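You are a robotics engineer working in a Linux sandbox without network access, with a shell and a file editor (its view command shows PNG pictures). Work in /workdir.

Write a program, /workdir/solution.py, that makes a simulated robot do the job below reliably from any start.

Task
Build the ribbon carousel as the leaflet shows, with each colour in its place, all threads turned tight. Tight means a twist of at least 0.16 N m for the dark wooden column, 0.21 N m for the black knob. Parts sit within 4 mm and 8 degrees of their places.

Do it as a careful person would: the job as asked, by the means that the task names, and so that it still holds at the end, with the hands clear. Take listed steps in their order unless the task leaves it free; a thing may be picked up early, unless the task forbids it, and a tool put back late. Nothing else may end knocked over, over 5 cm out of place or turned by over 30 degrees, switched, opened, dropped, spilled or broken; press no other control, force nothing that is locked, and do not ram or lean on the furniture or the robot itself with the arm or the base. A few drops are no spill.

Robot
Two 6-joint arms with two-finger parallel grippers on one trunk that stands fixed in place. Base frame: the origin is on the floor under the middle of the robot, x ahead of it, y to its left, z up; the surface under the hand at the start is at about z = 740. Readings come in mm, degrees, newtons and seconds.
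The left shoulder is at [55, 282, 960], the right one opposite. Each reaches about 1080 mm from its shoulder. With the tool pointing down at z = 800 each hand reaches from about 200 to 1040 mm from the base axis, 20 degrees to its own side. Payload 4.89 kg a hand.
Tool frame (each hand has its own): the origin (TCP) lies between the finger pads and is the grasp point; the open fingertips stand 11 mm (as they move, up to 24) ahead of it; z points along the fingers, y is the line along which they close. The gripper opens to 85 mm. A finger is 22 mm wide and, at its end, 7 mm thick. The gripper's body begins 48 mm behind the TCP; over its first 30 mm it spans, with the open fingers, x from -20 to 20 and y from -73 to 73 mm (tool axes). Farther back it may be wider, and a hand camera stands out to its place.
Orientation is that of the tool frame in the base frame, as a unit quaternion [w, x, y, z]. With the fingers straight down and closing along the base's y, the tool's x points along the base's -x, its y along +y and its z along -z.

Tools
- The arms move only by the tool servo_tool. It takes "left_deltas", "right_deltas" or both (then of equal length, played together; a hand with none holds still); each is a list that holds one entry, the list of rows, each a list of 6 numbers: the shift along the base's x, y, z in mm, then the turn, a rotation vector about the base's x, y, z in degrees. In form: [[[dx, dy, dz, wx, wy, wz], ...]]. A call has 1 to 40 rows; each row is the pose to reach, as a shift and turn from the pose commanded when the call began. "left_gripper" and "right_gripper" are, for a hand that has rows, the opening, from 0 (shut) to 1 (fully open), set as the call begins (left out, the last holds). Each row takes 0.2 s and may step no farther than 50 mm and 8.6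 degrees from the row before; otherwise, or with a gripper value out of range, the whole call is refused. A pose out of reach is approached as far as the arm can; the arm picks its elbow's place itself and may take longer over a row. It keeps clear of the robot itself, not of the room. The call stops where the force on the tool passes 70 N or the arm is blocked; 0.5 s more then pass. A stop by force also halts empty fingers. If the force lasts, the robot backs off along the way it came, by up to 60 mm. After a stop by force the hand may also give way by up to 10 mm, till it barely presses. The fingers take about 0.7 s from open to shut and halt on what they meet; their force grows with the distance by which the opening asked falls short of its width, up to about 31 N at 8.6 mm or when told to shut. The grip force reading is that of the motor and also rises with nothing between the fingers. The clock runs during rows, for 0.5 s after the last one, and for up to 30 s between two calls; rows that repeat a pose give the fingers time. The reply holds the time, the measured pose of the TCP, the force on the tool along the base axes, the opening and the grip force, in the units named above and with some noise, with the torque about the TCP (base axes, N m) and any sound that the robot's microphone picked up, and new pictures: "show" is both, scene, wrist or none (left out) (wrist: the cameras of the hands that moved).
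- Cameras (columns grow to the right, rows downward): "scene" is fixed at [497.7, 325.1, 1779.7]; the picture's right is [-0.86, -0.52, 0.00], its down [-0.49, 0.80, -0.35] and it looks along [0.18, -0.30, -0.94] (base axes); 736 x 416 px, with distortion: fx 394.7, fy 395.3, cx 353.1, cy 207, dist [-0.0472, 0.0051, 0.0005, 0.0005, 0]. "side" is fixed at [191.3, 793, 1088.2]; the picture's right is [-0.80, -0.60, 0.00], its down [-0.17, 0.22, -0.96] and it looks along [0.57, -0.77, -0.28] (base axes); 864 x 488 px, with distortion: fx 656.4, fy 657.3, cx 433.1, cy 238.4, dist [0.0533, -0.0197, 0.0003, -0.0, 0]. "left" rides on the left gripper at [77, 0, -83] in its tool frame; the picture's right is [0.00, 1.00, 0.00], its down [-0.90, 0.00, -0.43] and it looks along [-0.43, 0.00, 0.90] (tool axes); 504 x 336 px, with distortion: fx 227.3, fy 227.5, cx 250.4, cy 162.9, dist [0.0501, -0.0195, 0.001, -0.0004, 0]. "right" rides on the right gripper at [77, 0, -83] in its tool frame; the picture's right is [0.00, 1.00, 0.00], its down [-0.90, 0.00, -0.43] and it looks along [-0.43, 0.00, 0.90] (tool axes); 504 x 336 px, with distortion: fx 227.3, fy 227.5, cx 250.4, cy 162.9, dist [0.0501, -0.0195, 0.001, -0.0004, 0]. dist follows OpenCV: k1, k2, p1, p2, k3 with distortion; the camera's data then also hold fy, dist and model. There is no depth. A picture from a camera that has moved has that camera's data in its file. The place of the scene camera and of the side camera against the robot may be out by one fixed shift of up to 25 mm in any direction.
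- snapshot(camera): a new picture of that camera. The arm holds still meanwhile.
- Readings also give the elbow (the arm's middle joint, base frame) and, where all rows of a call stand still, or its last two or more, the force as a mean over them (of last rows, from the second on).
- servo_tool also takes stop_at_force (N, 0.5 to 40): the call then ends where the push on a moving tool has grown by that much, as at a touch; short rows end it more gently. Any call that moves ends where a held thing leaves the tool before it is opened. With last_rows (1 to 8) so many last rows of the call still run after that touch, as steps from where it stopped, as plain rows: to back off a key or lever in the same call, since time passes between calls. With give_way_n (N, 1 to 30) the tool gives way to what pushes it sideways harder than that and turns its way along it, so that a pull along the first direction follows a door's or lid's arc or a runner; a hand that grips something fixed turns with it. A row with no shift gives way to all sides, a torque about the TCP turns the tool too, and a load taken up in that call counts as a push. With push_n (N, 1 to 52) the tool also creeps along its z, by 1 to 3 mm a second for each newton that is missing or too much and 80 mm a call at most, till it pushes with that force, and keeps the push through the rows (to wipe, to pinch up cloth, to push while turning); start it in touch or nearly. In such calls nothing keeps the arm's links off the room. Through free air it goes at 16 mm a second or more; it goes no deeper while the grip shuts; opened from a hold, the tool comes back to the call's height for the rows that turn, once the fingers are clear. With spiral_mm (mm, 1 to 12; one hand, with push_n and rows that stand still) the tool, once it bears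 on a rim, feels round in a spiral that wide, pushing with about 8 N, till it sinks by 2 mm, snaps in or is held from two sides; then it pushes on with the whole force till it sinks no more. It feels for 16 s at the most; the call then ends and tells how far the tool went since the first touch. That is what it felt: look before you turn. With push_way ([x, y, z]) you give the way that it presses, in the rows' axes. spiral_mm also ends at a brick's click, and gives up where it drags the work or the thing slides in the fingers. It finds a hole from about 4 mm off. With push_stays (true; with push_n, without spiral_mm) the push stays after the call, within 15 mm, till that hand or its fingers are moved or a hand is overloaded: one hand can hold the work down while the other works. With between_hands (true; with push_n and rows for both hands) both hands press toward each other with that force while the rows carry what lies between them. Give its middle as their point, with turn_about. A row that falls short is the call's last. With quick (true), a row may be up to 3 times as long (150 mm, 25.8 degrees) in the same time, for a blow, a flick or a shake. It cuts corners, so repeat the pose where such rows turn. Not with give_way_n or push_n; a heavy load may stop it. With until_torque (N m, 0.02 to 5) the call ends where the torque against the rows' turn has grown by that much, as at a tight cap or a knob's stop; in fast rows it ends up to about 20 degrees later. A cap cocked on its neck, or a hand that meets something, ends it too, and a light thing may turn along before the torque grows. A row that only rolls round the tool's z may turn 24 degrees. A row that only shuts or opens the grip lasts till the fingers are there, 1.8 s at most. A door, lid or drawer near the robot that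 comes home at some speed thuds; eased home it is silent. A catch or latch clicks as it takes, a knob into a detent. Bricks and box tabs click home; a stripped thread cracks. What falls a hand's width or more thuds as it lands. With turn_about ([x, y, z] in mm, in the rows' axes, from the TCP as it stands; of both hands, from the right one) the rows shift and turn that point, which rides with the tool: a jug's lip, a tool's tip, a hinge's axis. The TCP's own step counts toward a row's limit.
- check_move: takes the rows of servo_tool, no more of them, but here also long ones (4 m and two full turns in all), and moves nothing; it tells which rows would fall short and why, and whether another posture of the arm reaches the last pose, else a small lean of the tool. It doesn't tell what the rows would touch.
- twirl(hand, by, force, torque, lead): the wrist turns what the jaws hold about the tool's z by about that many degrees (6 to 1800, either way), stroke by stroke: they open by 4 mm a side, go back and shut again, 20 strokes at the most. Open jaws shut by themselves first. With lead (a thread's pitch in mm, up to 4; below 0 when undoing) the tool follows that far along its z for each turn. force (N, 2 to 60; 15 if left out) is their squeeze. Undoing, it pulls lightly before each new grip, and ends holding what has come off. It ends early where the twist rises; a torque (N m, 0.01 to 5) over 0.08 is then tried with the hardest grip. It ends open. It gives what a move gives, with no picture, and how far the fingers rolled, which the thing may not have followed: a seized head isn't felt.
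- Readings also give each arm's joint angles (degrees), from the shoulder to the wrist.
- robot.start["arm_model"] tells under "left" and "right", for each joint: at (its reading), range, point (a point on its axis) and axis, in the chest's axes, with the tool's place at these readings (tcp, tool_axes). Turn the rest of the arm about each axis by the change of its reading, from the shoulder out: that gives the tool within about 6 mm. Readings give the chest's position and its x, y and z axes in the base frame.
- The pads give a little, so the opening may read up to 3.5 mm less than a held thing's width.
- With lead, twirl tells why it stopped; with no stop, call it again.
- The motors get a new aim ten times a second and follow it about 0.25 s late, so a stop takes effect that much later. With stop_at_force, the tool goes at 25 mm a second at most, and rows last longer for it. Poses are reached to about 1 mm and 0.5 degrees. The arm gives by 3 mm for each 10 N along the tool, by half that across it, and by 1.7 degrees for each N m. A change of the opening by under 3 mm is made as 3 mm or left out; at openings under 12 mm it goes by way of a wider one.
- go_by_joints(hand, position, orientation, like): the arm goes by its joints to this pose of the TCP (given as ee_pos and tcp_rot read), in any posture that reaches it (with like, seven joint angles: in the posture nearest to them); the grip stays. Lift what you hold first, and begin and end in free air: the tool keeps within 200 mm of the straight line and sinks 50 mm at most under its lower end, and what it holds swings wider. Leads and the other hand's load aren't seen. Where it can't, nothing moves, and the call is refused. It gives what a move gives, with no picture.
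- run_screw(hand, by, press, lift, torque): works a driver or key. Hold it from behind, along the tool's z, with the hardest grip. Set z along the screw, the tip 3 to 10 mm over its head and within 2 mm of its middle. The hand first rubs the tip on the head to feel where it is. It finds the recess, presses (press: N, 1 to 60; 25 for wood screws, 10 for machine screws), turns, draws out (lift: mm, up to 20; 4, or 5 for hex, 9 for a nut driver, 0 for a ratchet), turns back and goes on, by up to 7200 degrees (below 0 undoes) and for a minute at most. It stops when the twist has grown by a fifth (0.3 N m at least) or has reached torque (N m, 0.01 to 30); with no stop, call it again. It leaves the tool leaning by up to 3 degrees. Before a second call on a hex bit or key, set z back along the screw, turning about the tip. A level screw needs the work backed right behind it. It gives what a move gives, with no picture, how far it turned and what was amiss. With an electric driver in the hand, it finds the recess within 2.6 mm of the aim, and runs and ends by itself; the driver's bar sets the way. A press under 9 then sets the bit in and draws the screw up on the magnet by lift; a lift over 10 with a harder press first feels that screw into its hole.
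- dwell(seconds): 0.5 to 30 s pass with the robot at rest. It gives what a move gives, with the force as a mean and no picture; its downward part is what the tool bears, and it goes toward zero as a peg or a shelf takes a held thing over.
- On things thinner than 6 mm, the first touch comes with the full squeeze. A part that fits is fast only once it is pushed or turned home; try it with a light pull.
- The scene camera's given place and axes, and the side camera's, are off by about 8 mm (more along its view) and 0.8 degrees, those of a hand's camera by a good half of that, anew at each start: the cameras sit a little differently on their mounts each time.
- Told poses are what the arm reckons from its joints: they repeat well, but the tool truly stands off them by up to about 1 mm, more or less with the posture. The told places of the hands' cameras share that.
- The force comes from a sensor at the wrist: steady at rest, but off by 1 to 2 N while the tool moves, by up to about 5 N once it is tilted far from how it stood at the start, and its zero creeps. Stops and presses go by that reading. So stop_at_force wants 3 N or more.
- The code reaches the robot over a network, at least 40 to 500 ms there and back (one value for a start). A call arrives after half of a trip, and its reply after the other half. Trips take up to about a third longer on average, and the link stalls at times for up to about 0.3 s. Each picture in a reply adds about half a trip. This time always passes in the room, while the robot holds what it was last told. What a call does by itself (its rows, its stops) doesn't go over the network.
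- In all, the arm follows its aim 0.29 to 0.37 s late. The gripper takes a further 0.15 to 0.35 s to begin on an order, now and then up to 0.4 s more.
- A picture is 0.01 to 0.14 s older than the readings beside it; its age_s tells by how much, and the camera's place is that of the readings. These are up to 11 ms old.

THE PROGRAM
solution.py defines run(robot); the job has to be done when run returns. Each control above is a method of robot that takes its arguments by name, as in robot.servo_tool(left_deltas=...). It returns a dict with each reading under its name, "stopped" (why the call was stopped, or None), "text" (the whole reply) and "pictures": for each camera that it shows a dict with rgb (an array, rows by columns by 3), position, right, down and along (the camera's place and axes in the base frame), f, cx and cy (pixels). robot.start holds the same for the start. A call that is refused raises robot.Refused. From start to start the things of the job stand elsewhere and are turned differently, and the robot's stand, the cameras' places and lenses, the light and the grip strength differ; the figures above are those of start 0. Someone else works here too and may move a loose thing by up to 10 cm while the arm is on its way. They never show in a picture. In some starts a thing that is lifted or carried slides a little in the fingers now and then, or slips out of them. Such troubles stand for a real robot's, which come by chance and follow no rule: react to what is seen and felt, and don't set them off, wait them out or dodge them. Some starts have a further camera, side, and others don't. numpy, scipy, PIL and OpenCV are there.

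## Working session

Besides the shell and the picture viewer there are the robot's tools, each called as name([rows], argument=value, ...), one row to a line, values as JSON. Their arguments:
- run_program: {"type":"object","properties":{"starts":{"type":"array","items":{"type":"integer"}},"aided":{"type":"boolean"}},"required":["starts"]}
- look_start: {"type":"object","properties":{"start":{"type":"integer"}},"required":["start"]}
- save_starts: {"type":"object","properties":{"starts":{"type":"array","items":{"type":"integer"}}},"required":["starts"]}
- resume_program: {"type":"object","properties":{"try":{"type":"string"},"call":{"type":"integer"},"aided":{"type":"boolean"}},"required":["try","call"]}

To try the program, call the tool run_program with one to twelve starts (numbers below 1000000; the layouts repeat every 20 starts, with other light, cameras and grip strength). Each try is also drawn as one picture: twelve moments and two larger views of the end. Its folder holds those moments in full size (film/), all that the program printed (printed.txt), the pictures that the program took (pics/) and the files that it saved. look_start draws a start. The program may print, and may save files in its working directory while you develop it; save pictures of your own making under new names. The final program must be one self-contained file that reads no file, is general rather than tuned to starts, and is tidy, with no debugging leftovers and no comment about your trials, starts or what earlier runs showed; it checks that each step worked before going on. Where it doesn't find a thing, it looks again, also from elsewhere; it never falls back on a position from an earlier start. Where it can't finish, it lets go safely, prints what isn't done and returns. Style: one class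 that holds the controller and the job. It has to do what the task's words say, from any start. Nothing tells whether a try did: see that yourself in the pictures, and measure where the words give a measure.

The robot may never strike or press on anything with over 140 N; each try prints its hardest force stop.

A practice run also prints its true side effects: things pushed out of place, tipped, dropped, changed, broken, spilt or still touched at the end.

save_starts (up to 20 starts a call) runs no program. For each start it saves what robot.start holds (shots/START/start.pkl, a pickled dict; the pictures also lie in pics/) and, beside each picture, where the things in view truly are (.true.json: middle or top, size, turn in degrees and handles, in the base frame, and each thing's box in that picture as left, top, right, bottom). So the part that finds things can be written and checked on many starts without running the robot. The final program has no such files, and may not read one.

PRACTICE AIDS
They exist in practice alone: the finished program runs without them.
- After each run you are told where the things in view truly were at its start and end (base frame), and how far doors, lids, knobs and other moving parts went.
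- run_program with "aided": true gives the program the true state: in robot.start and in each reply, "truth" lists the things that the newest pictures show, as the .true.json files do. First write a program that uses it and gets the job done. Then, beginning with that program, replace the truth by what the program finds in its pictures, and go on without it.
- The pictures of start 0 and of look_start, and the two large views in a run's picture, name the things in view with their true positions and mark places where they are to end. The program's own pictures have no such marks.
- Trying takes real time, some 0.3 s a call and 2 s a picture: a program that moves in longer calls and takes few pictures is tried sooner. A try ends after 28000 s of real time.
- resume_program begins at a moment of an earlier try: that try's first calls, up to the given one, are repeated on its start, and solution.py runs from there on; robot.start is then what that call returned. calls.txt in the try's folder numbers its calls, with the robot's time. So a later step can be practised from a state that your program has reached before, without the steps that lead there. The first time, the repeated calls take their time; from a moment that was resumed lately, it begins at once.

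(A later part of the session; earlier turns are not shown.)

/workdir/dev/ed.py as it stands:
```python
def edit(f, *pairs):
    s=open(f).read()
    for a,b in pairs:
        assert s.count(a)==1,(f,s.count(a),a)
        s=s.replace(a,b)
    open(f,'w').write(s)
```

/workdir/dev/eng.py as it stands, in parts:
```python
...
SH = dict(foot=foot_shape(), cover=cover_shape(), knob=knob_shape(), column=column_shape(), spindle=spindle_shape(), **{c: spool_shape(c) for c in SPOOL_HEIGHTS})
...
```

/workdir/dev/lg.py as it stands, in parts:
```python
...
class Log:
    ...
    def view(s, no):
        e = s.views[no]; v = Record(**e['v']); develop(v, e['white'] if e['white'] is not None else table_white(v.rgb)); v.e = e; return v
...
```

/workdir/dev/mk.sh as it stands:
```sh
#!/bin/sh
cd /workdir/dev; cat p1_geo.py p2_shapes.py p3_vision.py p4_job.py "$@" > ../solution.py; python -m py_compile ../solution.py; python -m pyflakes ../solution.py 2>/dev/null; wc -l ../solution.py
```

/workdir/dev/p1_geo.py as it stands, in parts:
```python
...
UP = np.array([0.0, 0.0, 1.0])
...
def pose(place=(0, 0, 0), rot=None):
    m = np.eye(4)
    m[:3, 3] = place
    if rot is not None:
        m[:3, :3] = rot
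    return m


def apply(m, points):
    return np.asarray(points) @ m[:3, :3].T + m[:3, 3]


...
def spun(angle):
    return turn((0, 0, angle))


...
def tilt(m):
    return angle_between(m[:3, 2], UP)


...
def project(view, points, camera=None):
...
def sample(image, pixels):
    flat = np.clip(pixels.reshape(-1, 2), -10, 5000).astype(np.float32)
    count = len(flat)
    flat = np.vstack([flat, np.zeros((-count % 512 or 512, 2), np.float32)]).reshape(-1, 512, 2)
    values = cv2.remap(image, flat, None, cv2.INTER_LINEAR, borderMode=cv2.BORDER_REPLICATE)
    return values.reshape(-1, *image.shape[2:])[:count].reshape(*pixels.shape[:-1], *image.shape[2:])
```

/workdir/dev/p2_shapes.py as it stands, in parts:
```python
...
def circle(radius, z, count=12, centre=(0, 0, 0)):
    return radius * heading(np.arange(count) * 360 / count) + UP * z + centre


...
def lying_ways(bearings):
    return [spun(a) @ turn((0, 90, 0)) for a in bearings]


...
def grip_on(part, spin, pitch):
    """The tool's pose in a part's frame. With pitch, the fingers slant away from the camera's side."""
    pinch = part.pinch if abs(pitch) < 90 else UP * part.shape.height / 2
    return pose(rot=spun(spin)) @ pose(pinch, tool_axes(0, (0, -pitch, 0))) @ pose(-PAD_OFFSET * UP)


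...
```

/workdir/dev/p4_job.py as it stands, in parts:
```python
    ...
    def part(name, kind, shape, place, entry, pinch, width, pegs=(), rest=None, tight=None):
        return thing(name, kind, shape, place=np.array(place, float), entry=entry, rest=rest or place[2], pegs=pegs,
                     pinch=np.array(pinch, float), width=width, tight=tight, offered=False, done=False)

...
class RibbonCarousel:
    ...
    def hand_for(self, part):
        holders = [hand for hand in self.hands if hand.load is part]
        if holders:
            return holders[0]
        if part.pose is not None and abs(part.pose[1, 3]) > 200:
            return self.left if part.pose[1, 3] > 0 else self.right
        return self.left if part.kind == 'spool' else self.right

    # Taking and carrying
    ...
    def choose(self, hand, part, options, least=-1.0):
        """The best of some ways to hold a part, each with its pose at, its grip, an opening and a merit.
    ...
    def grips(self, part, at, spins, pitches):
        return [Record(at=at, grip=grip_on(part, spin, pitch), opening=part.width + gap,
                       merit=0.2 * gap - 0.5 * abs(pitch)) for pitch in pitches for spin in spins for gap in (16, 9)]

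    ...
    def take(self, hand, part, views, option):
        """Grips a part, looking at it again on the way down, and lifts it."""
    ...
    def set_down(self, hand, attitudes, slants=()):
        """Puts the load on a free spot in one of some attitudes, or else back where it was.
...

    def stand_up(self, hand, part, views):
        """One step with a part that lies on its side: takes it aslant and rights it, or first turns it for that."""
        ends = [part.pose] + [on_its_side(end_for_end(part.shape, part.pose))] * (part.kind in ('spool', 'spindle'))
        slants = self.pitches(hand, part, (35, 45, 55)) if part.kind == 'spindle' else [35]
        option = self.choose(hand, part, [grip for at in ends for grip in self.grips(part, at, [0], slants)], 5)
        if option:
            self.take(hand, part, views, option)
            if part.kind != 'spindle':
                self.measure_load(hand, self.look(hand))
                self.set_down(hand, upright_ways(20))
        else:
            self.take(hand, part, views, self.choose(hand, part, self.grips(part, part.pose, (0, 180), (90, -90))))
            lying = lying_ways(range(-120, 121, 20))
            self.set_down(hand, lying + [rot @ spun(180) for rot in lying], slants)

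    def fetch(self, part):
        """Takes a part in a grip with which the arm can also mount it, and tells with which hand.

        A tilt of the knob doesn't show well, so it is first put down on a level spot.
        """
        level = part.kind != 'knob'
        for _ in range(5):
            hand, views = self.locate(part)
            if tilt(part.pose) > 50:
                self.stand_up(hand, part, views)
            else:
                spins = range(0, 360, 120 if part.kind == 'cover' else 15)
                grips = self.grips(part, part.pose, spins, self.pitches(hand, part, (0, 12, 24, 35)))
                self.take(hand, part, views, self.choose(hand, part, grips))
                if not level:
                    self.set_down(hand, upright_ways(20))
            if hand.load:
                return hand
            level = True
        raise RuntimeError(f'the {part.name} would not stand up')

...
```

View /workdir/view/a.png

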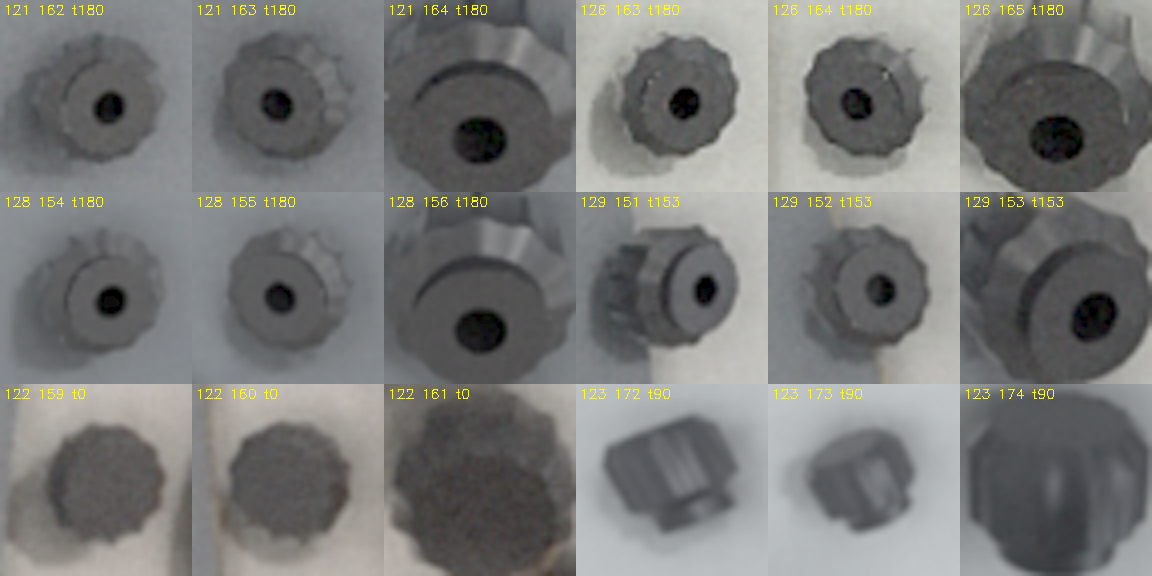

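```bash
cd /workdir/dev; cat >> p3_vision.py <<'E'


def bore_shows(view, shape, at):
    """Whether there is a dark hole in the middle of a thing's upper face."""
    face = np.vstack([circle(radius, shape.height) for radius in (0, 2, 4, 6, 8)])
    brightness = sample(view.hsv[2], project(view, apply(at, face)))
    return brightness.min() < 0.5 * np.percentile(brightness, 80)
E
python - <<'E'
from ed import edit
edit('p4_job.py', ('''        if part.pose is not None and abs(part.pose[1, 3]) > 200:
            return self.left if part.pose[1, 3] > 0 else self.right
        return self.left if part.kind == 'spool' else self.right
''', '''        usual = self.left if part.kind == 'spool' else self.right
        if part.pose is None:
            return usual
        place = part.pose[:3, 3]
        if abs(place[1]) > 200 or part.mounted is None and not part.offered and norm((place - usual.shoulder)[:2]) > 880:
            return self.left if place[1] > 0 else self.right
        return usual
'''),
('''        else:
            self.take(hand, part, views, self.choose(hand, part, self.grips(part, part.pose, (0, 180), (90, -90))))
            lying = lying_ways(range(-120, 121, 20))
            self.set_down(hand, lying + [rot @ spun(180) for rot in lying], slants)
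''', '''        else:
            upright, leant = (self.grips(part, part.pose, (0, 180), pitches) for pitches in ((90, -90), (65, -115)))
            self.take(hand, part, views, self.choose(hand, part, upright) or self.choose(hand, part, leant))
            self.lay_down(hand, slants)
'''),
('''    def stand_up(self, hand, part, views):''', '''    def lay_down(self, hand, slants):
        lying = lying_ways(range(-120, 121, 20))
        self.set_down(hand, lying + [rot @ spun(180) for rot in lying], slants)

    def stand_up(self, hand, part, views):'''),
('''        A tilt of the knob doesn't show well, so it is first put down on a level spot.
''', '''        A tilt of the knob doesn't show well, so it is first put down on a level spot. From its head it is
        first laid on its side.
'''),
('''            if tilt(part.pose) > 50:
                self.stand_up(hand, part, views)
            else:
                spins = range(0, 360, 120 if part.kind == 'cover' else 15)
''', '''            spins = range(0, 360, 120 if part.kind == 'cover' else 15)
            if tilt(part.pose) > 50:
                self.stand_up(hand, part, views)
            elif part.kind == 'knob' and all(bore_shows(view, part.shape, part.pose) for view in views):
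                self.take(hand, part, views, self.choose(hand, part, self.grips(part, part.pose, spins, [35])))
                self.lay_down(hand, [35])
            else:
'''), ("for _ in range(5):\n            hand, views", "for _ in range(6):\n            hand, views"))
E
./mk.sh p9_dev.py; python - <<'E'
from lg import *
import glob
R = []
for d in sorted(glob.glob('/workdir/runs/01[567]_start*')):
    L = Log(d.split('/')[-1])
    for no, e in enumerate(L.views):
        if e['stage'] == 'black knob' and e['v']['fr'] == 'take' and L.views[no - 1]['v']['fr'] == 'locate':
            at = e['poses']['black knob']; t = [t for t in e['truth'] if 'knob' in t['name']]
            if tilt(at) > 50 or not t: continue
            rs = []
            for n in (no - 1, no - 2):
                v = L.view(n); face = np.vstack([circle(r, 25) for r in (0, 2, 4, 6, 8)]); b = sample(v.hsv[2], project(v, apply(at, face))); rs.append(b.min() / np.percentile(b, 80))
            R.append((t[0]['tilt'], max(rs)))
R = np.array(R); print('up', np.sort(R[R[:, 0] < 50, 1])[:6], (R[:, 0] < 50).sum(), 'down', np.sort(R[R[:, 0] > 130, 1]), 'side', R[abs(R[:, 0] - 90) <= 40])
print(grip_on(Record(pinch=18 * UP, shape=SH['knob']), 0, -115)[:3, :3], lying_ways([0])[0])
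for sp in (0, 180):
  for p in (90, -90, 65, -65, 115, -115):
    m = lying_ways([0])[0] @ grip_on(Record(pinch=18 * UP, shape=SH['knob']), sp, p)[:3, :3]; print(sp, p, 'z', m[:, 2], 'x', m[:, 0])
E
```

```text
1364 ../solution.py
up [0.86 0.87 0.87 0.88 0.89 0.9 ] 56 down [0.03 0.03 0.04 0.05 0.05 0.05 0.05 0.05 0.06 0.06 0.06 0.07 0.08 0.08 0.09 0.09 0.09 0.1 ] side [[51.    0.6 ]
 [55.    0.62]
 [55.    0.64]
 [55.    0.7 ]
 [55.    0.65]
 [55.    0.67]]
[[ 0.42  0.   -0.91]
 [ 0.    1.    0.  ]
 [ 0.91  0.    0.42]] [[ 0.  0.  1.]
 [ 0.  1.  0.]
 [-1.  0.  0.]]
0 90 z [ 0.  0. -1.] x [-1.  0.  0.]
0 -90 z [-0.  0.  1.] x [1. 0. 0.]
0 65 z [-0.42  0.   -0.91] x [-0.91  0.    0.42]
0 -65 z [-0.42  0.    0.91] x [0.91 0.   0.42]
0 115 z [ 0.42  0.   -0.91] x [-0.91  0.   -0.42]
0 -115 z [0.42 0.   0.91] x [ 0.91  0.   -0.42]
180 90 z [-0.  0.  1.] x [-1. -0. -0.]
180 -90 z [ 0. -0. -1.] x [ 1. -0.  0.]
180 65 z [-0.42  0.    0.91] x [-0.91 -0.   -0.42]
180 -65 z [-0.42 -0.   -0.91] x [ 0.91 -0.   -0.42]
180 115 z [0.42 0.   0.91] x [-0.91  0.    0.42]
180 -115 z [ 0.42 -0.   -0.91] x [0.91 0.   0.42]
```

```bash
cd /workdir && wc -l dev/p*.py && cat dev/mk.sh
```

```text
  143 dev/p1_geo.py
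  183 dev/p2_shapes.py
  227 dev/p3_vision.py
  738 dev/p4_job.py
   73 dev/p9_dev.py
   19 dev/p9_drop.py
    5 dev/pr.py
 1388 total
#!/bin/sh
cd /workdir/dev; cat p1_geo.py p2_shapes.py p3_vision.py p4_job.py "$@" > ../solution.py; python -m py_compile ../solution.py; python -m pyflakes ../solution.py 2>/dev/null; wc -l ../solution.py
```

```bash
cd /workdir && cat dev/p1_geo.py dev/p2_shapes.py
```

```text
from functools import lru_cache
from itertools import combinations_with_replacement, product
from types import SimpleNamespace as Record

import cv2
import numpy as np
from numpy.linalg import inv, norm
from scipy.spatial import ConvexHull, KDTree
from scipy.spatial.transform import Rotation

UP = np.array([0.0, 0.0, 1.0])
DOWN = np.diag([-1.0, 1.0, -1.0])
CAMERA_OFFSET, PAD_OFFSET = 77.0, 12.0
ARM_LENGTH, ARM_OFFSET, WRIST_LINK, WRIST_LENGTH = 817.0, 133.3, 99.7, 242.0


def unit(v):
    v = np.asarray(v, float)
    return v / (norm(v, axis=-1, keepdims=True) + 1e-12)


def turn(vector):
    return Rotation.from_rotvec(vector, degrees=True).as_matrix()


def turn_vector(rot):
    return Rotation.from_matrix(rot).as_rotvec(degrees=True)


def heading(angle):
    a = np.radians(angle)
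    return np.stack([np.cos(a), np.sin(a), np.zeros_like(a)], -1)


def bearing(v):
    return float(np.degrees(np.arctan2(v[1], v[0])))


def wrap(angle, period=360.0):
    return (angle + period / 2) % period - period / 2


def angle_between(a, b):
    return float(np.degrees(np.arccos(np.clip(unit(a) @ unit(b), -1, 1))))


def swing(a, b):
    """The shortest rotation that takes direction a to direction b."""
    axis = np.cross(a, b)
    if norm(axis) < 1e-9:
        axis = np.cross(a, [0.3, 0.5, 0.8])
    return turn(unit(axis) * angle_between(a, b))


def pose(place=(0, 0, 0), rot=None):
    m = np.eye(4)
    m[:3, 3] = place
    if rot is not None:
        m[:3, :3] = rot
    return m


def apply(m, points):
    return np.asarray(points) @ m[:3, :3].T + m[:3, 3]


def shifted(m, shift):
    return pose(m[:3, 3] + shift, m[:3, :3])


def spun(angle):
    return turn((0, 0, angle))


def tool_axes(yaw, lean=(0, 0, 0)):
    """Fingers down, the camera on the side opposite to the bearing yaw, then leant by a rotation vector."""
    return turn(lean) @ spun(yaw) @ DOWN


def yaw_and_lean(rot):
    lean = swing(-UP, rot[:, 2])
    return bearing(-(lean.T @ rot)[:, 0]), turn_vector(lean)


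def tilt(m):
    return angle_between(m[:3, 2], UP)


def forearm_end(hand, tool):
    """Where the forearm ends, counted from the shoulder, when the tool has this pose."""
    wrist = tool[:3, 3] - WRIST_LENGTH * tool[:3, 2] - hand.shoulder
    out = heading(bearing(wrist) + hand.side * np.degrees(np.arcsin(min(1, ARM_OFFSET / norm(wrist[:2])))))
    end = wrist - WRIST_LINK * unit(np.cross(tool[:3, 2], np.cross(UP, out)))
    return (end @ out) * out + end[2] * UP


def in_reach(hand, tool):
    """Whether the arm can take this pose with its elbow neither straight nor folded."""
    return 250 < norm(forearm_end(hand, tool)) < ARM_LENGTH - 12


def swings_out(hand, tool):
    """Whether the tool's lean takes the forearm out to the side, where furniture may stand."""
    leant, upright = (hand.side * forearm_end(hand, m)[1] for m in (tool, pose(tool[:3, 3], DOWN)))
    return leant > max(90, upright + 15)


def brought_in_reach(hand, tool, pivot):
    """The pose, leant about a point toward the shoulder by as little as the arm needs."""
    axis = unit(np.cross(UP, hand.shoulder - pivot))
    poses = [pose(pivot, turn(lean * axis)) @ shifted(tool, -np.array(pivot)) for lean in range(0, 37, 3)]
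    return next((m for m in poses if in_reach(hand, m)), poses[-1])


def fingertip(opening):
    """How far the fingertips stand ahead of the TCP."""
    return np.sqrt(57.15 ** 2 - (opening / 2 - 5.2) ** 2) - 32.3


def project(view, points, camera=None):
    camera = view.camera if camera is None else camera
    local = (np.asarray(points) - camera[:3, 3]) @ camera[:3, :3]
    depth = np.maximum(local[..., 2], 1e-3)
    x, y = local[..., 0] / depth, local[..., 1] / depth
    r2 = np.minimum(x * x + y * y, 2.2)
    k1, k2, p1, p2, k3 = view.dist
    gain = 1 + r2 * (k1 + r2 * (k2 + r2 * k3))
    xd = x * gain + 2 * p1 * x * y + p2 * (r2 + 2 * x * x)
    yd = y * gain + 2 * p2 * x * y + p1 * (r2 + 2 * y * y)
    return np.stack([xd, yd], -1) * view.focal + view.centre


def in_picture(view, pixels, margin=2):
    size = np.array(view.rgb.shape[1::-1])
    return ((pixels >= margin) & (pixels <= size - 1 - margin)).all(-1)


def sample(image, pixels):
    flat = np.clip(pixels.reshape(-1, 2), -10, 5000).astype(np.float32)
    count = len(flat)
    flat = np.vstack([flat, np.zeros((-count % 512 or 512, 2), np.float32)]).reshape(-1, 512, 2)
    values = cv2.remap(image, flat, None, cv2.INTER_LINEAR, borderMode=cv2.BORDER_REPLICATE)
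    return values.reshape(-1, *image.shape[2:])[:count].reshape(*pixels.shape[:-1], *image.shape[2:])


# Models of the things: convex lumps, flat rings on their faces, and colour probes for searching.

TABLE = 740.0
SOCKET_RADIUS = 54.0
SPOOL_HEIGHTS = dict(blue=30, red=30, purple=42, orange=28, teal=28, yellow=38, green=20, pink=20)

# Hue, its tolerance, and the ranges of saturation and of brightness against the table's white.
PAINTS = dict(
    red=(359, 11, 0.36, 2, 0.15, 2), pink=(334, 12, 0.17, 0.56, 0.25, 2),
    orange=(24, 4.5, 0.56, 2, 0.2, 2), yellow=(47, 7, 0.46, 2, 0.25, 2),
    green=(130, 28, 0.21, 2, 0.12, 2), teal=(184, 15, 0.32, 2, 0.15, 2),
    blue=(220, 13, 0.38, 2, 0.15, 2), purple=(266, 22, 0.23, 2, 0.15, 2),
    wood=(30.5, 5.5, 0.33, 0.66, 0.3, 2), pale=(35.5, 7, 0.22, 0.54, 0.4, 2),
    brass=(42, 6.5, 0.55, 2, 0.25, 2), walnut=(19, 9, 0.26, 0.66, 0.12, 0.66),
    black=(0, 400, -1, 0.24, -1, 0.36), white=(0, 400, -1, 0.2, 0.55, 2),
    steel=(0, 400, -1, 0.22, 0.2, 2))


def circle(radius, z, count=12, centre=(0, 0, 0)):
    return radius * heading(np.arange(count) * 360 / count) + UP * z + centre


def lump(points, paint=None, shade=-1e3):
    """A convex piece. Its edges below the height shade lie in shadow and aren't used."""
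    planes = np.unique(ConvexHull(points).equations.round(4), axis=0)
    return Record(points=np.asarray(points, float), planes=planes, paint=paint, shade=shade)


def turned(profile, paint, centre=(0, 0, 0), shade=-1e3):
    count = 72 if max(r for r, _ in profile) > 40 else 28
    return lump(np.vstack([circle(r, z, count, centre) for r, z in profile]), paint, shade)


def box(low, high):
    return lump(list(product(*zip(low, high))))


def ring(radius, z, paint, hollow=False, centre=(0, 0, 0), facing=1):
    return Record(radius=radius, centre=UP * z + centre, paint=paint, hollow=hollow, facing=facing)


def rod_probes(radius, heights, paint):
    """Probes for a round thing whose x axis is turned to the camera."""
    inside = [(0, 0, z) for z in heights]
    inside += [(0, y * radius * 0.55, z) for z in heights for y in (-1, 1) if radius > 8]
    beside = [(0, y * (radius + 6), z) for z in heights for y in (-1, 1)]
    return [(paint, 1, np.array(inside, float)), (paint, -1, np.array(beside, float))]


def spool_shape(colour):
    h = SPOOL_HEIGHTS[colour]
    lumps = [turned([(24, 0), (24, 2)], colour), turned([(22, 2), (22, h - 2)], colour),
             turned([(24, h - 2), (24, h)], colour)]
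    rings = [ring(r, z, colour, hollow, facing=1 if z else -1)
             for z in (0, h) for r, hollow in ((24, False), (12, True))]
    around = circle(31, h, 8)[2:7]
    probes = [(colour, 1, circle(18, h, 8)), ('white', 0.6, circle(9, h, 6)), (colour, -1, around)]
    return Record(lumps=lumps, rings=rings, probes=probes, radius=24, height=h,
                  lying=rod_probes(24, (0.25 * h, 0.75 * h), colour))


def spindle_shape():
    lumps = [turned([(4, 0), (5, 1), (5, 121), (4, 122)], 'pale')]
    probes = rod_probes(5, (75, 25, 50, 100, 118), 'pale') + [('pale', -0.3, np.array([[-6., 0, 130]]))]
    return Record(lumps=lumps, rings=[], probes=probes, radius=5, height=122,
                  lying=rod_probes(5, (61, 4, 32, 90, 118), 'pale'))


def column_shape():
    lumps = [turned([(13, 0), (13.9, 0.8), (12.4, 104), (11.5, 105)], 'walnut'),
             turned([(4, 105), (4, 124), (3.2, 125)], 'steel')]
    probes = rod_probes(14, (50, 10, 30, 70, 92), 'walnut')
    return Record(lumps=lumps, rings=[], probes=probes, radius=14, height=125,
                  lying=probes + [('walnut', -0.5, np.array([[0, 0, -12.], [0, 0, 117]]))])


def knob_shape():
    lumps = [turned([(10.5, 0), (10.5, 7)], 'black'),
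             turned([(13.4, 7), (15.4, 9), (15.4, 21), (12.8, 25)], 'black')]
    probes = [('black', 1, np.vstack([circle(12, 16, 8), circle(5, 25, 3)])), ('black', -1, circle(24, 18, 10))]
    beyond = np.array([[0, 0, -14.], [0, 0, 39]])
    return Record(lumps=lumps, rings=[], probes=probes, radius=16, height=25,
                  lying=rod_probes(16, (16, 10, 21), 'black') + [('black', -0.5, beyond)])


def cover_shape():
    ends = SOCKET_RADIUS * heading(np.array([0, 120, 240]))
    lumps = [turned([(21, 0), (21, 9)], 'wood')]
    lumps += [lump(np.vstack([circle(13, z, 24, c) for z in (0, 9) for c in (0, end / 2, end)]), 'wood')
              for end in ends]
    rings = [ring(5.35, 9, 'wood', True, end) for end in ends] + [ring(4.1, 9, 'wood', True)]
    on = np.vstack([circle(r, 9, 3) for r in (13, 28, 42, 63)])
    off = np.vstack([-circle(r, -9, 3) for r in (36, 54)] + [circle(80, 9, 3)])
    return Record(lumps=lumps, rings=rings, probes=[('wood', 1, on), ('wood', -1, off)], radius=67, height=9,
                  headings=range(0, 120, 8))


def foot_shape():
    sockets = SOCKET_RADIUS * heading(np.array([0, 120, 240]))
    lumps = [turned([(85.5, 0), (85.9, 17.8), (85.3, 19)], 'wood', shade=10)]
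    lumps += [turned([(13.7, 20), (13.7, 35), (12.8, 36)], 'brass', c, 27) for c in sockets]
    lumps.append(lump(list(product((-58, -74.2), (-23, 23), (19.8, 20.2))), 'brass'))
    plate = np.array([(x, y, 20.0) for x in (-61, -71) for y in (-18, -6, 6, 18)])
    bare = np.vstack([plate @ spun(a).T for a in (120, 240)])
    probes = [('wood', 1, circle(79, 20, 12)), ('wood', -1, circle(102, 10, 12)),
              ('brass', 0.5, np.vstack([circle(10, 36, 4, c) for c in sockets])),
              ('brass', 0.5, plate), ('brass', -0.5, bare)]
    return Record(lumps=lumps, rings=[], probes=probes, radius=86, height=36, headings=range(0, 360, 10))


@lru_cache(None)
def gripper(opening):
    """The hand as lumps in the tool frame: fingers, links, body, wrist and, last, the camera."""
    tip, half = fingertip(opening), opening / 2
    sides = [((-11, half, tip - 38), (11, half + 7, tip)),
             ((-8, half + 7, tip - 45), (8, half + 14, tip - 3)),
             ((-19, max(half - 3, 3), -48), (19, half + 33, tip - 41)),
             ((-20, 0, -100), (20, 62 + 0.14 * opening, -48))]
    sides += [((a[0], -b[1], a[2]), (b[0], -a[1], b[2])) for a, b in sides]
    return [box(*corners) for corners in sides + [((-38, -42, -260), (38, 42, -78)), ((30, -22, -260), (97, 22, -70))]]


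def skin(lumps):
    """Points all over the outside of some lumps."""
    layers = [part.points for part in lumps]
    for part in lumps:
        heights = np.arange(part.points[:, 2].min() + 8, part.points[:, 2].max(), 8)
        layers += [part.points[::3] * (1, 1, 0) + UP * z for z in heights]
    return np.vstack(layers)


def clearance(tool, opening, points, most=10.0):
    """The least gap between the hand and these points, up to most."""
    local = apply(inv(tool), points)
    local = local[(np.abs(local - (30, 0, -115)) < (80, 90, 160)).all(1)]
    gaps = (np.maximum(part.points.min(0) - local, local - part.points.max(0)) for part in gripper(round(opening)))
    return min(norm(np.maximum(gap, 0), axis=1).min(initial=most) for gap in gaps)


def centre(shape, at):
    return apply(at, UP * shape.height / 2)


def centred(shape, middle, rot):
    return pose(middle - rot[:, 2] * shape.height / 2, rot)


def upright_ways(step):
    return [spun(a) for a in range(0, 360, step)]


def lying_ways(bearings):
    return [spun(a) @ turn((0, 90, 0)) for a in bearings]


def end_for_end(shape, at):
    return at @ pose(UP * shape.height, turn((180, 0, 0)))


def on_its_side(at):
    """The same pose of a round thing, rolled so that its y axis is level and its x axis points down."""
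    return pose(at[:3, 3], spun(bearing(at[:3, 2])) @ turn((0, tilt(at), 0)))


def around(point, reach=140):
    return tuple((c - reach, c + reach) for c in point[:2])


def grip_on(part, spin, pitch):
    """The tool's pose in a part's frame. With pitch, the fingers slant away from the camera's side."""
    pinch = part.pinch if abs(pitch) < 90 else UP * part.shape.height / 2
    return pose(rot=spun(spin)) @ pose(pinch, tool_axes(0, (0, -pitch, 0))) @ pose(-PAD_OFFSET * UP)


def squared(part, held):
    """How a part sits in the tool frame once the pads have centred and straightened it."""
    rot = swing(held[:3, 2], held[:3, 2] * (1, 0, 1)) @ held[:3, :3]
    if part.kind == 'cover':
        rot = rot @ spun(wrap(bearing(-rot[0]), 120))
    pinch = apply(inv(held), PAD_OFFSET * UP) * UP
    return pose(apply(held, pinch) * (1, 0, 1) - rot @ pinch, rot)
```

```bash
cd /workdir && cat dev/p3_vision.py
```

```text
# Vision: a colour search for where a thing lies, then a fit of its edges.

def table_white(rgb):
    pixels = rgb[::3, ::3].reshape(-1, 3).astype(float)
    bright = pixels.max(1)
    plain = (pixels.min(1) > 0.78 * bright) & (bright >= np.percentile(bright, 60))
    return np.median(pixels[plain] if plain.any() else pixels, 0)


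def develop(view, white):
    """Prepares a picture: hue, saturation and brightness, and channels that favour colour edges."""
    rgb = cv2.GaussianBlur((view.rgb / white).astype(np.float32), (0, 0), 0.7)
    view.hsv = cv2.split(cv2.cvtColor(rgb, cv2.COLOR_RGB2HSV))
    view.tones = rgb @ np.float32([[0.3, 1.2, 0.6], [0.3, -1.2, 0.6], [0.3, 0, -1.2]])
    view.maps = {}
    view.free = np.ones(rgb.shape[:2], np.float32)
    for part in gripper(round(view.opening))[:-2]:
        corners = project(view, apply(view.tool, np.maximum(part.points, (-99, -99, -60))))
        cv2.fillConvexPoly(view.free, cv2.convexHull(corners.astype(np.int32)), 0)
    view.free = cv2.erode(view.free, np.ones((9, 9)), borderValue=0)


def paint_map(view, paint):
    if paint not in view.maps:
        hue, span, sat_low, sat_high, low, high = PAINTS[paint]
        h, s, v = view.hsv
        margins = ((span - np.abs(wrap(h - hue))) / (0.4 * span), np.minimum(s - sat_low, sat_high - s) / 0.08,
                   np.minimum(v - low, high - v) / 0.1)
        view.maps[paint] = np.clip(np.min(margins, 0) + 0.5, 0, 1).astype(np.float32)
    return view.maps[paint]


def probe_scores(probes, places, axes, views, round_thing):
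    """How well each of many poses agrees with the colours in the views, up to about 1."""
    total, count = np.zeros(len(places)), np.zeros(len(places))
    for view in views:
        rot = axes
        if round_thing:
            side = unit(np.cross(axes[:, :, 2], view.camera[:3, 3] - places))
            rot = np.stack([np.cross(side, axes[:, :, 2]), side, axes[:, :, 2]], -1)
        score, seen = np.zeros(len(places)), []
        for paint, weight, points in probes:
            pixels = project(view, places[:, None] + points @ rot.transpose(0, 2, 1))
            free = sample(view.free, pixels)
            score += weight * (sample(paint_map(view, paint), pixels) * free).sum(1) / (free.sum(1) + 0.2)
            seen.append(free.mean(1))
        share = np.clip(np.mean(seen, 0) * 2.5 - 1.25, 0, 1)
        total += share * score
        count += share
    return total / (count + 0.4) / sum(w for _, w, _ in probes if w > 0)


def search(shape, views, area, level, lying=False, most=4):
    """The likeliest distinct poses of a shape that rests at about this level, with their scores."""
    round_thing = hasattr(shape, 'lying')
    probes = shape.lying if lying else shape.probes
    step = float(np.clip(shape.radius / 6, 2.5, 7))
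    cells = np.stack(np.meshgrid(np.arange(*area[0], step), np.arange(*area[1], step), [level]), -1).reshape(-1, 3)
    if lying:
        turns = [spun(a) @ turn((0, 90, 0)) for a in range(0, 360, 6 if shape.height > 60 else 15)]
        cells, middle = cells + UP * shape.radius, shape.height / 2
    else:
        turns, middle = [spun(a) for a in getattr(shape, 'headings', [0])], 0
    first = [(probes[0][0], 1, probes[0][2] * (1, 1, 0) if lying else probes[0][2])]
    rough = probe_scores(first if round_thing else probes[:2], cells, np.tile(turns[0], (len(cells), 1, 1)), views, False)
    if not round_thing and shape.radius < 80:
        rough = probe_scores([(probes[0][0], 1, circle(13, 9, 6))], cells, np.tile(turns[0], (len(cells), 1, 1)), views, False)
    cells = cells[np.argsort(-rough)[:min(int((rough > 0.2).sum()), 90000 // len(turns))]]
    axes = np.tile(turns, (len(cells), 1, 1))
    centres = np.repeat(cells, len(turns), 0)
    places = centres - middle * axes[:, :, 2]
    scores = probe_scores(probes, places, axes, views, round_thing) if len(cells) else np.zeros(0)
    found = []
    while len(found) < most and len(scores) and scores.max() > 0.2:
        best = scores.argmax()
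        found.append((float(scores[best]), pose(places[best], axes[best])))
        scores[norm(centres - centres[best], axis=1) < max(shape.radius, 30)] = 0
    return found


def crossing(part, points, eye):
    """Where the lines from the points (at 0) to the eye (at 1) enter and leave a lump."""
    depth = points @ part.planes[:, :3].T + part.planes[:, 3]
    slope = part.planes[:, :3] @ eye + part.planes[:, 3] - depth
    at = -depth / np.where(np.abs(slope) < 1e-9, 1e-9, slope)
    return np.where(slope < 0, at, -9).max(1), np.where(slope >= 0, at, 9).min(1)


def hidden(points, eye, lumps):
    result = np.zeros(len(points), bool)
    for part in lumps:
        enter, leave = crossing(part, points, eye)
        result |= (leave > np.maximum(enter, 0.006) + 0.002) & (enter < 1)
    return result


def outline(view, shape, at, others):
    """The edges of a shape that a view should show: points, outward ways in the picture, paints."""
    eye = apply(inv(at), view.camera[:3, 3])
    curves = []
    for part in shape.lumps:
        order = cv2.convexHull(project(view, apply(at, part.points)).astype(np.float32), returnPoints=False)
        curves.append((part.points[order[:, 0]], part.paint, 1, part))
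    for r in shape.rings:
        if unit(eye - r.centre)[2] * r.facing > 0.25:
            curves.append((circle(r.radius, 0, 48, r.centre), r.paint, -1 if r.hollow else 1, None))
    edges = []
    for corners, paint, outward, part in curves:
        corners = np.vstack([corners, corners[:1]])
        pixels = project(view, apply(at, corners))
        steps = np.diff(pixels, axis=0)
        run = np.r_[0, np.cumsum(norm(steps, axis=1))]
        marks = np.linspace(0, run[-1], int(np.clip(run[-1] / 2.5, 10, 140)), endpoint=False) + 0.01
        points = np.stack([np.interp(marks, run, corners[:, k]) for k in range(3)], 1)
        sense = np.sign(np.sum(pixels[:-1, 0] * steps[:, 1] - pixels[:-1, 1] * steps[:, 0])) * outward
        ways = unit(steps[np.clip(np.searchsorted(run, marks) - 1, 0, len(steps) - 1)])[:, ::-1] * (sense, -sense)
        keep = in_picture(view, project(view, apply(at, points)), 5)
        if part:
            keep &= points[:, 2] > part.shade
        for other in shape.lumps:
            if other is not part and keep.any():
                enter, leave = crossing(other, points, eye)
                merges = part is not None and other.paint == paint
                keep &= ~(leave > (enter if merges else np.maximum(enter, 0.006)) + 0.0005)
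        edges.append((points[keep], ways[keep], np.full(keep.sum(), paint)))
    points, ways, paints = (np.concatenate(column) for column in zip(*edges))
    keep = np.ones(len(points), bool)
    for lumps, where in [(gripper(round(view.opening))[:-2], view.tool)] + others:
        keep &= ~hidden(apply(inv(where) @ at, points), apply(inv(where), view.camera[:3, 3]), lumps)
    return points[keep], ways[keep], paints[keep]


def find_edges(view, pixels, ways, paints, reach):
    """For each expected edge, how far along its way the true one lies, and how clear it is."""
    steps = np.arange(-reach - 3, reach + 3.1, 0.5)
    lines = pixels[:, None] + ways[:, None] * steps[None, :, None]
    tones = sample(view.tones, lines)
    member = np.zeros(lines.shape[:2])
    for paint in set(paints):
        member[paints == paint] = sample(paint_map(view, paint), lines[paints == paint])
    rise = norm(tones[:, 2:] - tones[:, :-2], axis=2)
    slope = rise[:, 5:-5]
    peak = (slope >= rise[:, 4:-6]) & (slope > rise[:, 6:-4])
    inside = np.max([member[:, k:k - 12] for k in range(4)], 0)
    outside = np.mean([member[:, k:member.shape[1] + k - 12] for k in range(9, 13)], 0)
    clarity = peak * slope / (slope + 0.04) * (0.25 + 0.75 * inside) * (1 - 0.6 * outside)
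    best = np.argmax(clarity * np.exp(-0.7 * (steps[6:-6] / reach) ** 2), 1)
    rows = np.arange(len(pixels))
    before, here, after = (rise[rows, best + k] for k in (4, 5, 6))
    fine = np.clip(0.25 * (after - before) / np.maximum(2 * here - before - after, 1e-6), -0.3, 0.3)
    return steps[6:-6][best] + fine, clarity[rows, best]


def nudge(values):
    return pose(values[:3], turn(values[3:]))


def fit(shape, start, views, slack, frame=None, others=(), reaches=(7, 4, 2.5, 2), calibrate=False):
    """Moves a shape till its edges lie on those in the views.

    slack gives how far it may be expected to shift (mm) and turn (degrees) along the axes of frame.
    With calibrate, the camera's seat on the hand is corrected as well.
    """
    frame = shifted(start, start[:3, 2] * shape.height / 2) if frame is None else frame
    spread = np.r_[slack, (4, 4, 4, 0.7, 0.7, 0.7) if calibrate else np.zeros(6)]
    loose = spread > 0
    cameras = [view.camera for view in views]

    def state(scaled):
        values = np.zeros(12)
        values[loose] = scaled * spread[loose]
        return frame @ nudge(values[:6]) @ inv(frame) @ start, nudge(values[6:])

    def misses(scaled):
        at, seat = state(scaled)
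        return [((project(view, apply(at, points), camera @ seat) - goals) * ways).sum(1)
                for view, camera, (points, ways, goals, _) in zip(views, cameras, marks)]

    def errors(scaled):
        return np.r_[np.concatenate(misses(scaled)) * weights, scaled]

    scaled = np.zeros(loose.sum())
    for reach in reaches:
        at, seat = state(scaled)
        marks = []
        for view, camera in zip(views, cameras):
            view.camera = camera @ seat
            points, ways, paints = outline(view, shape, at, list(others))
            pixels = project(view, apply(at, points))
            offsets, clarity = find_edges(view, pixels, ways, paints, reach)
            marks.append((points, ways, pixels + ways * offsets[:, None], clarity))
        clarity = np.concatenate([mark[3] for mark in marks])
        for tolerance in (reach, reach / 2, reach / 4):
            weights = np.sqrt(clarity) / (1 + (np.concatenate(misses(scaled)) / tolerance) ** 2) / max(1, reach / 2.5)
            now = errors(scaled)
            slopes = np.stack([(errors(scaled + 1e-3 * e) - now) / 1e-3 for e in np.eye(len(scaled))], 1)
            scaled = scaled - np.linalg.lstsq(slopes, now, rcond=None)[0]
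    at, seat = state(scaled)
    for view, camera in zip(views, cameras):
        view.camera = camera @ seat
    agree = [np.minimum(mark[3] / 0.35, 1) * (np.abs(miss) < 1.2) for mark, miss in zip(marks, misses(scaled))]
    return Record(pose=at, seat=seat, support=sum(a.sum() for a in agree) / (len(clarity) + 5),
                  supports=[a.sum() / (len(a) + 5) for a in agree], count=len(clarity),
                  marks=marks, misses=misses(scaled))


def rod_slide(view, shape, at):
    """How far a held rod has slid up along its axis, as far as both its shaded top and its tip tell so."""
    near_side = unit(apply(inv(at), view.camera[:3, 3]) * (1, 1, 0)) * (shape.radius - 1)
    readings = [0.0]
    for end, outward, half, least in ((shape.height * UP - near_side, 1, 3, 0.23), (near_side, -1, 8, 0.15)):
        slides = np.arange(-24 - half / 2, 24.1 + half / 2, 0.5) * outward
        tones = sample(view.tones, project(view, apply(at, end + np.outer(slides, UP))))
        change = tones[2 * half:] - tones[:-2 * half]
        steps = change[:, 0] / (tones[2 * half:, 0] + 0.2) if outward > 0 else norm(change, axis=1)
        peaks = np.flatnonzero((steps[:-1] > least) & (steps[:-1] >= steps[1:]))
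        readings.append(slides[half + peaks[0]] if len(peaks) else 0.0)
    return np.median(readings)


def bore_shows(view, shape, at):
    """Whether there is a dark hole in the middle of a thing's upper face."""
    face = np.vstack([circle(radius, shape.height) for radius in (0, 2, 4, 6, 8)])
    brightness = sample(view.hsv[2], project(view, apply(at, face)))
    return brightness.min() < 0.5 * np.percentile(brightness, 80)
```

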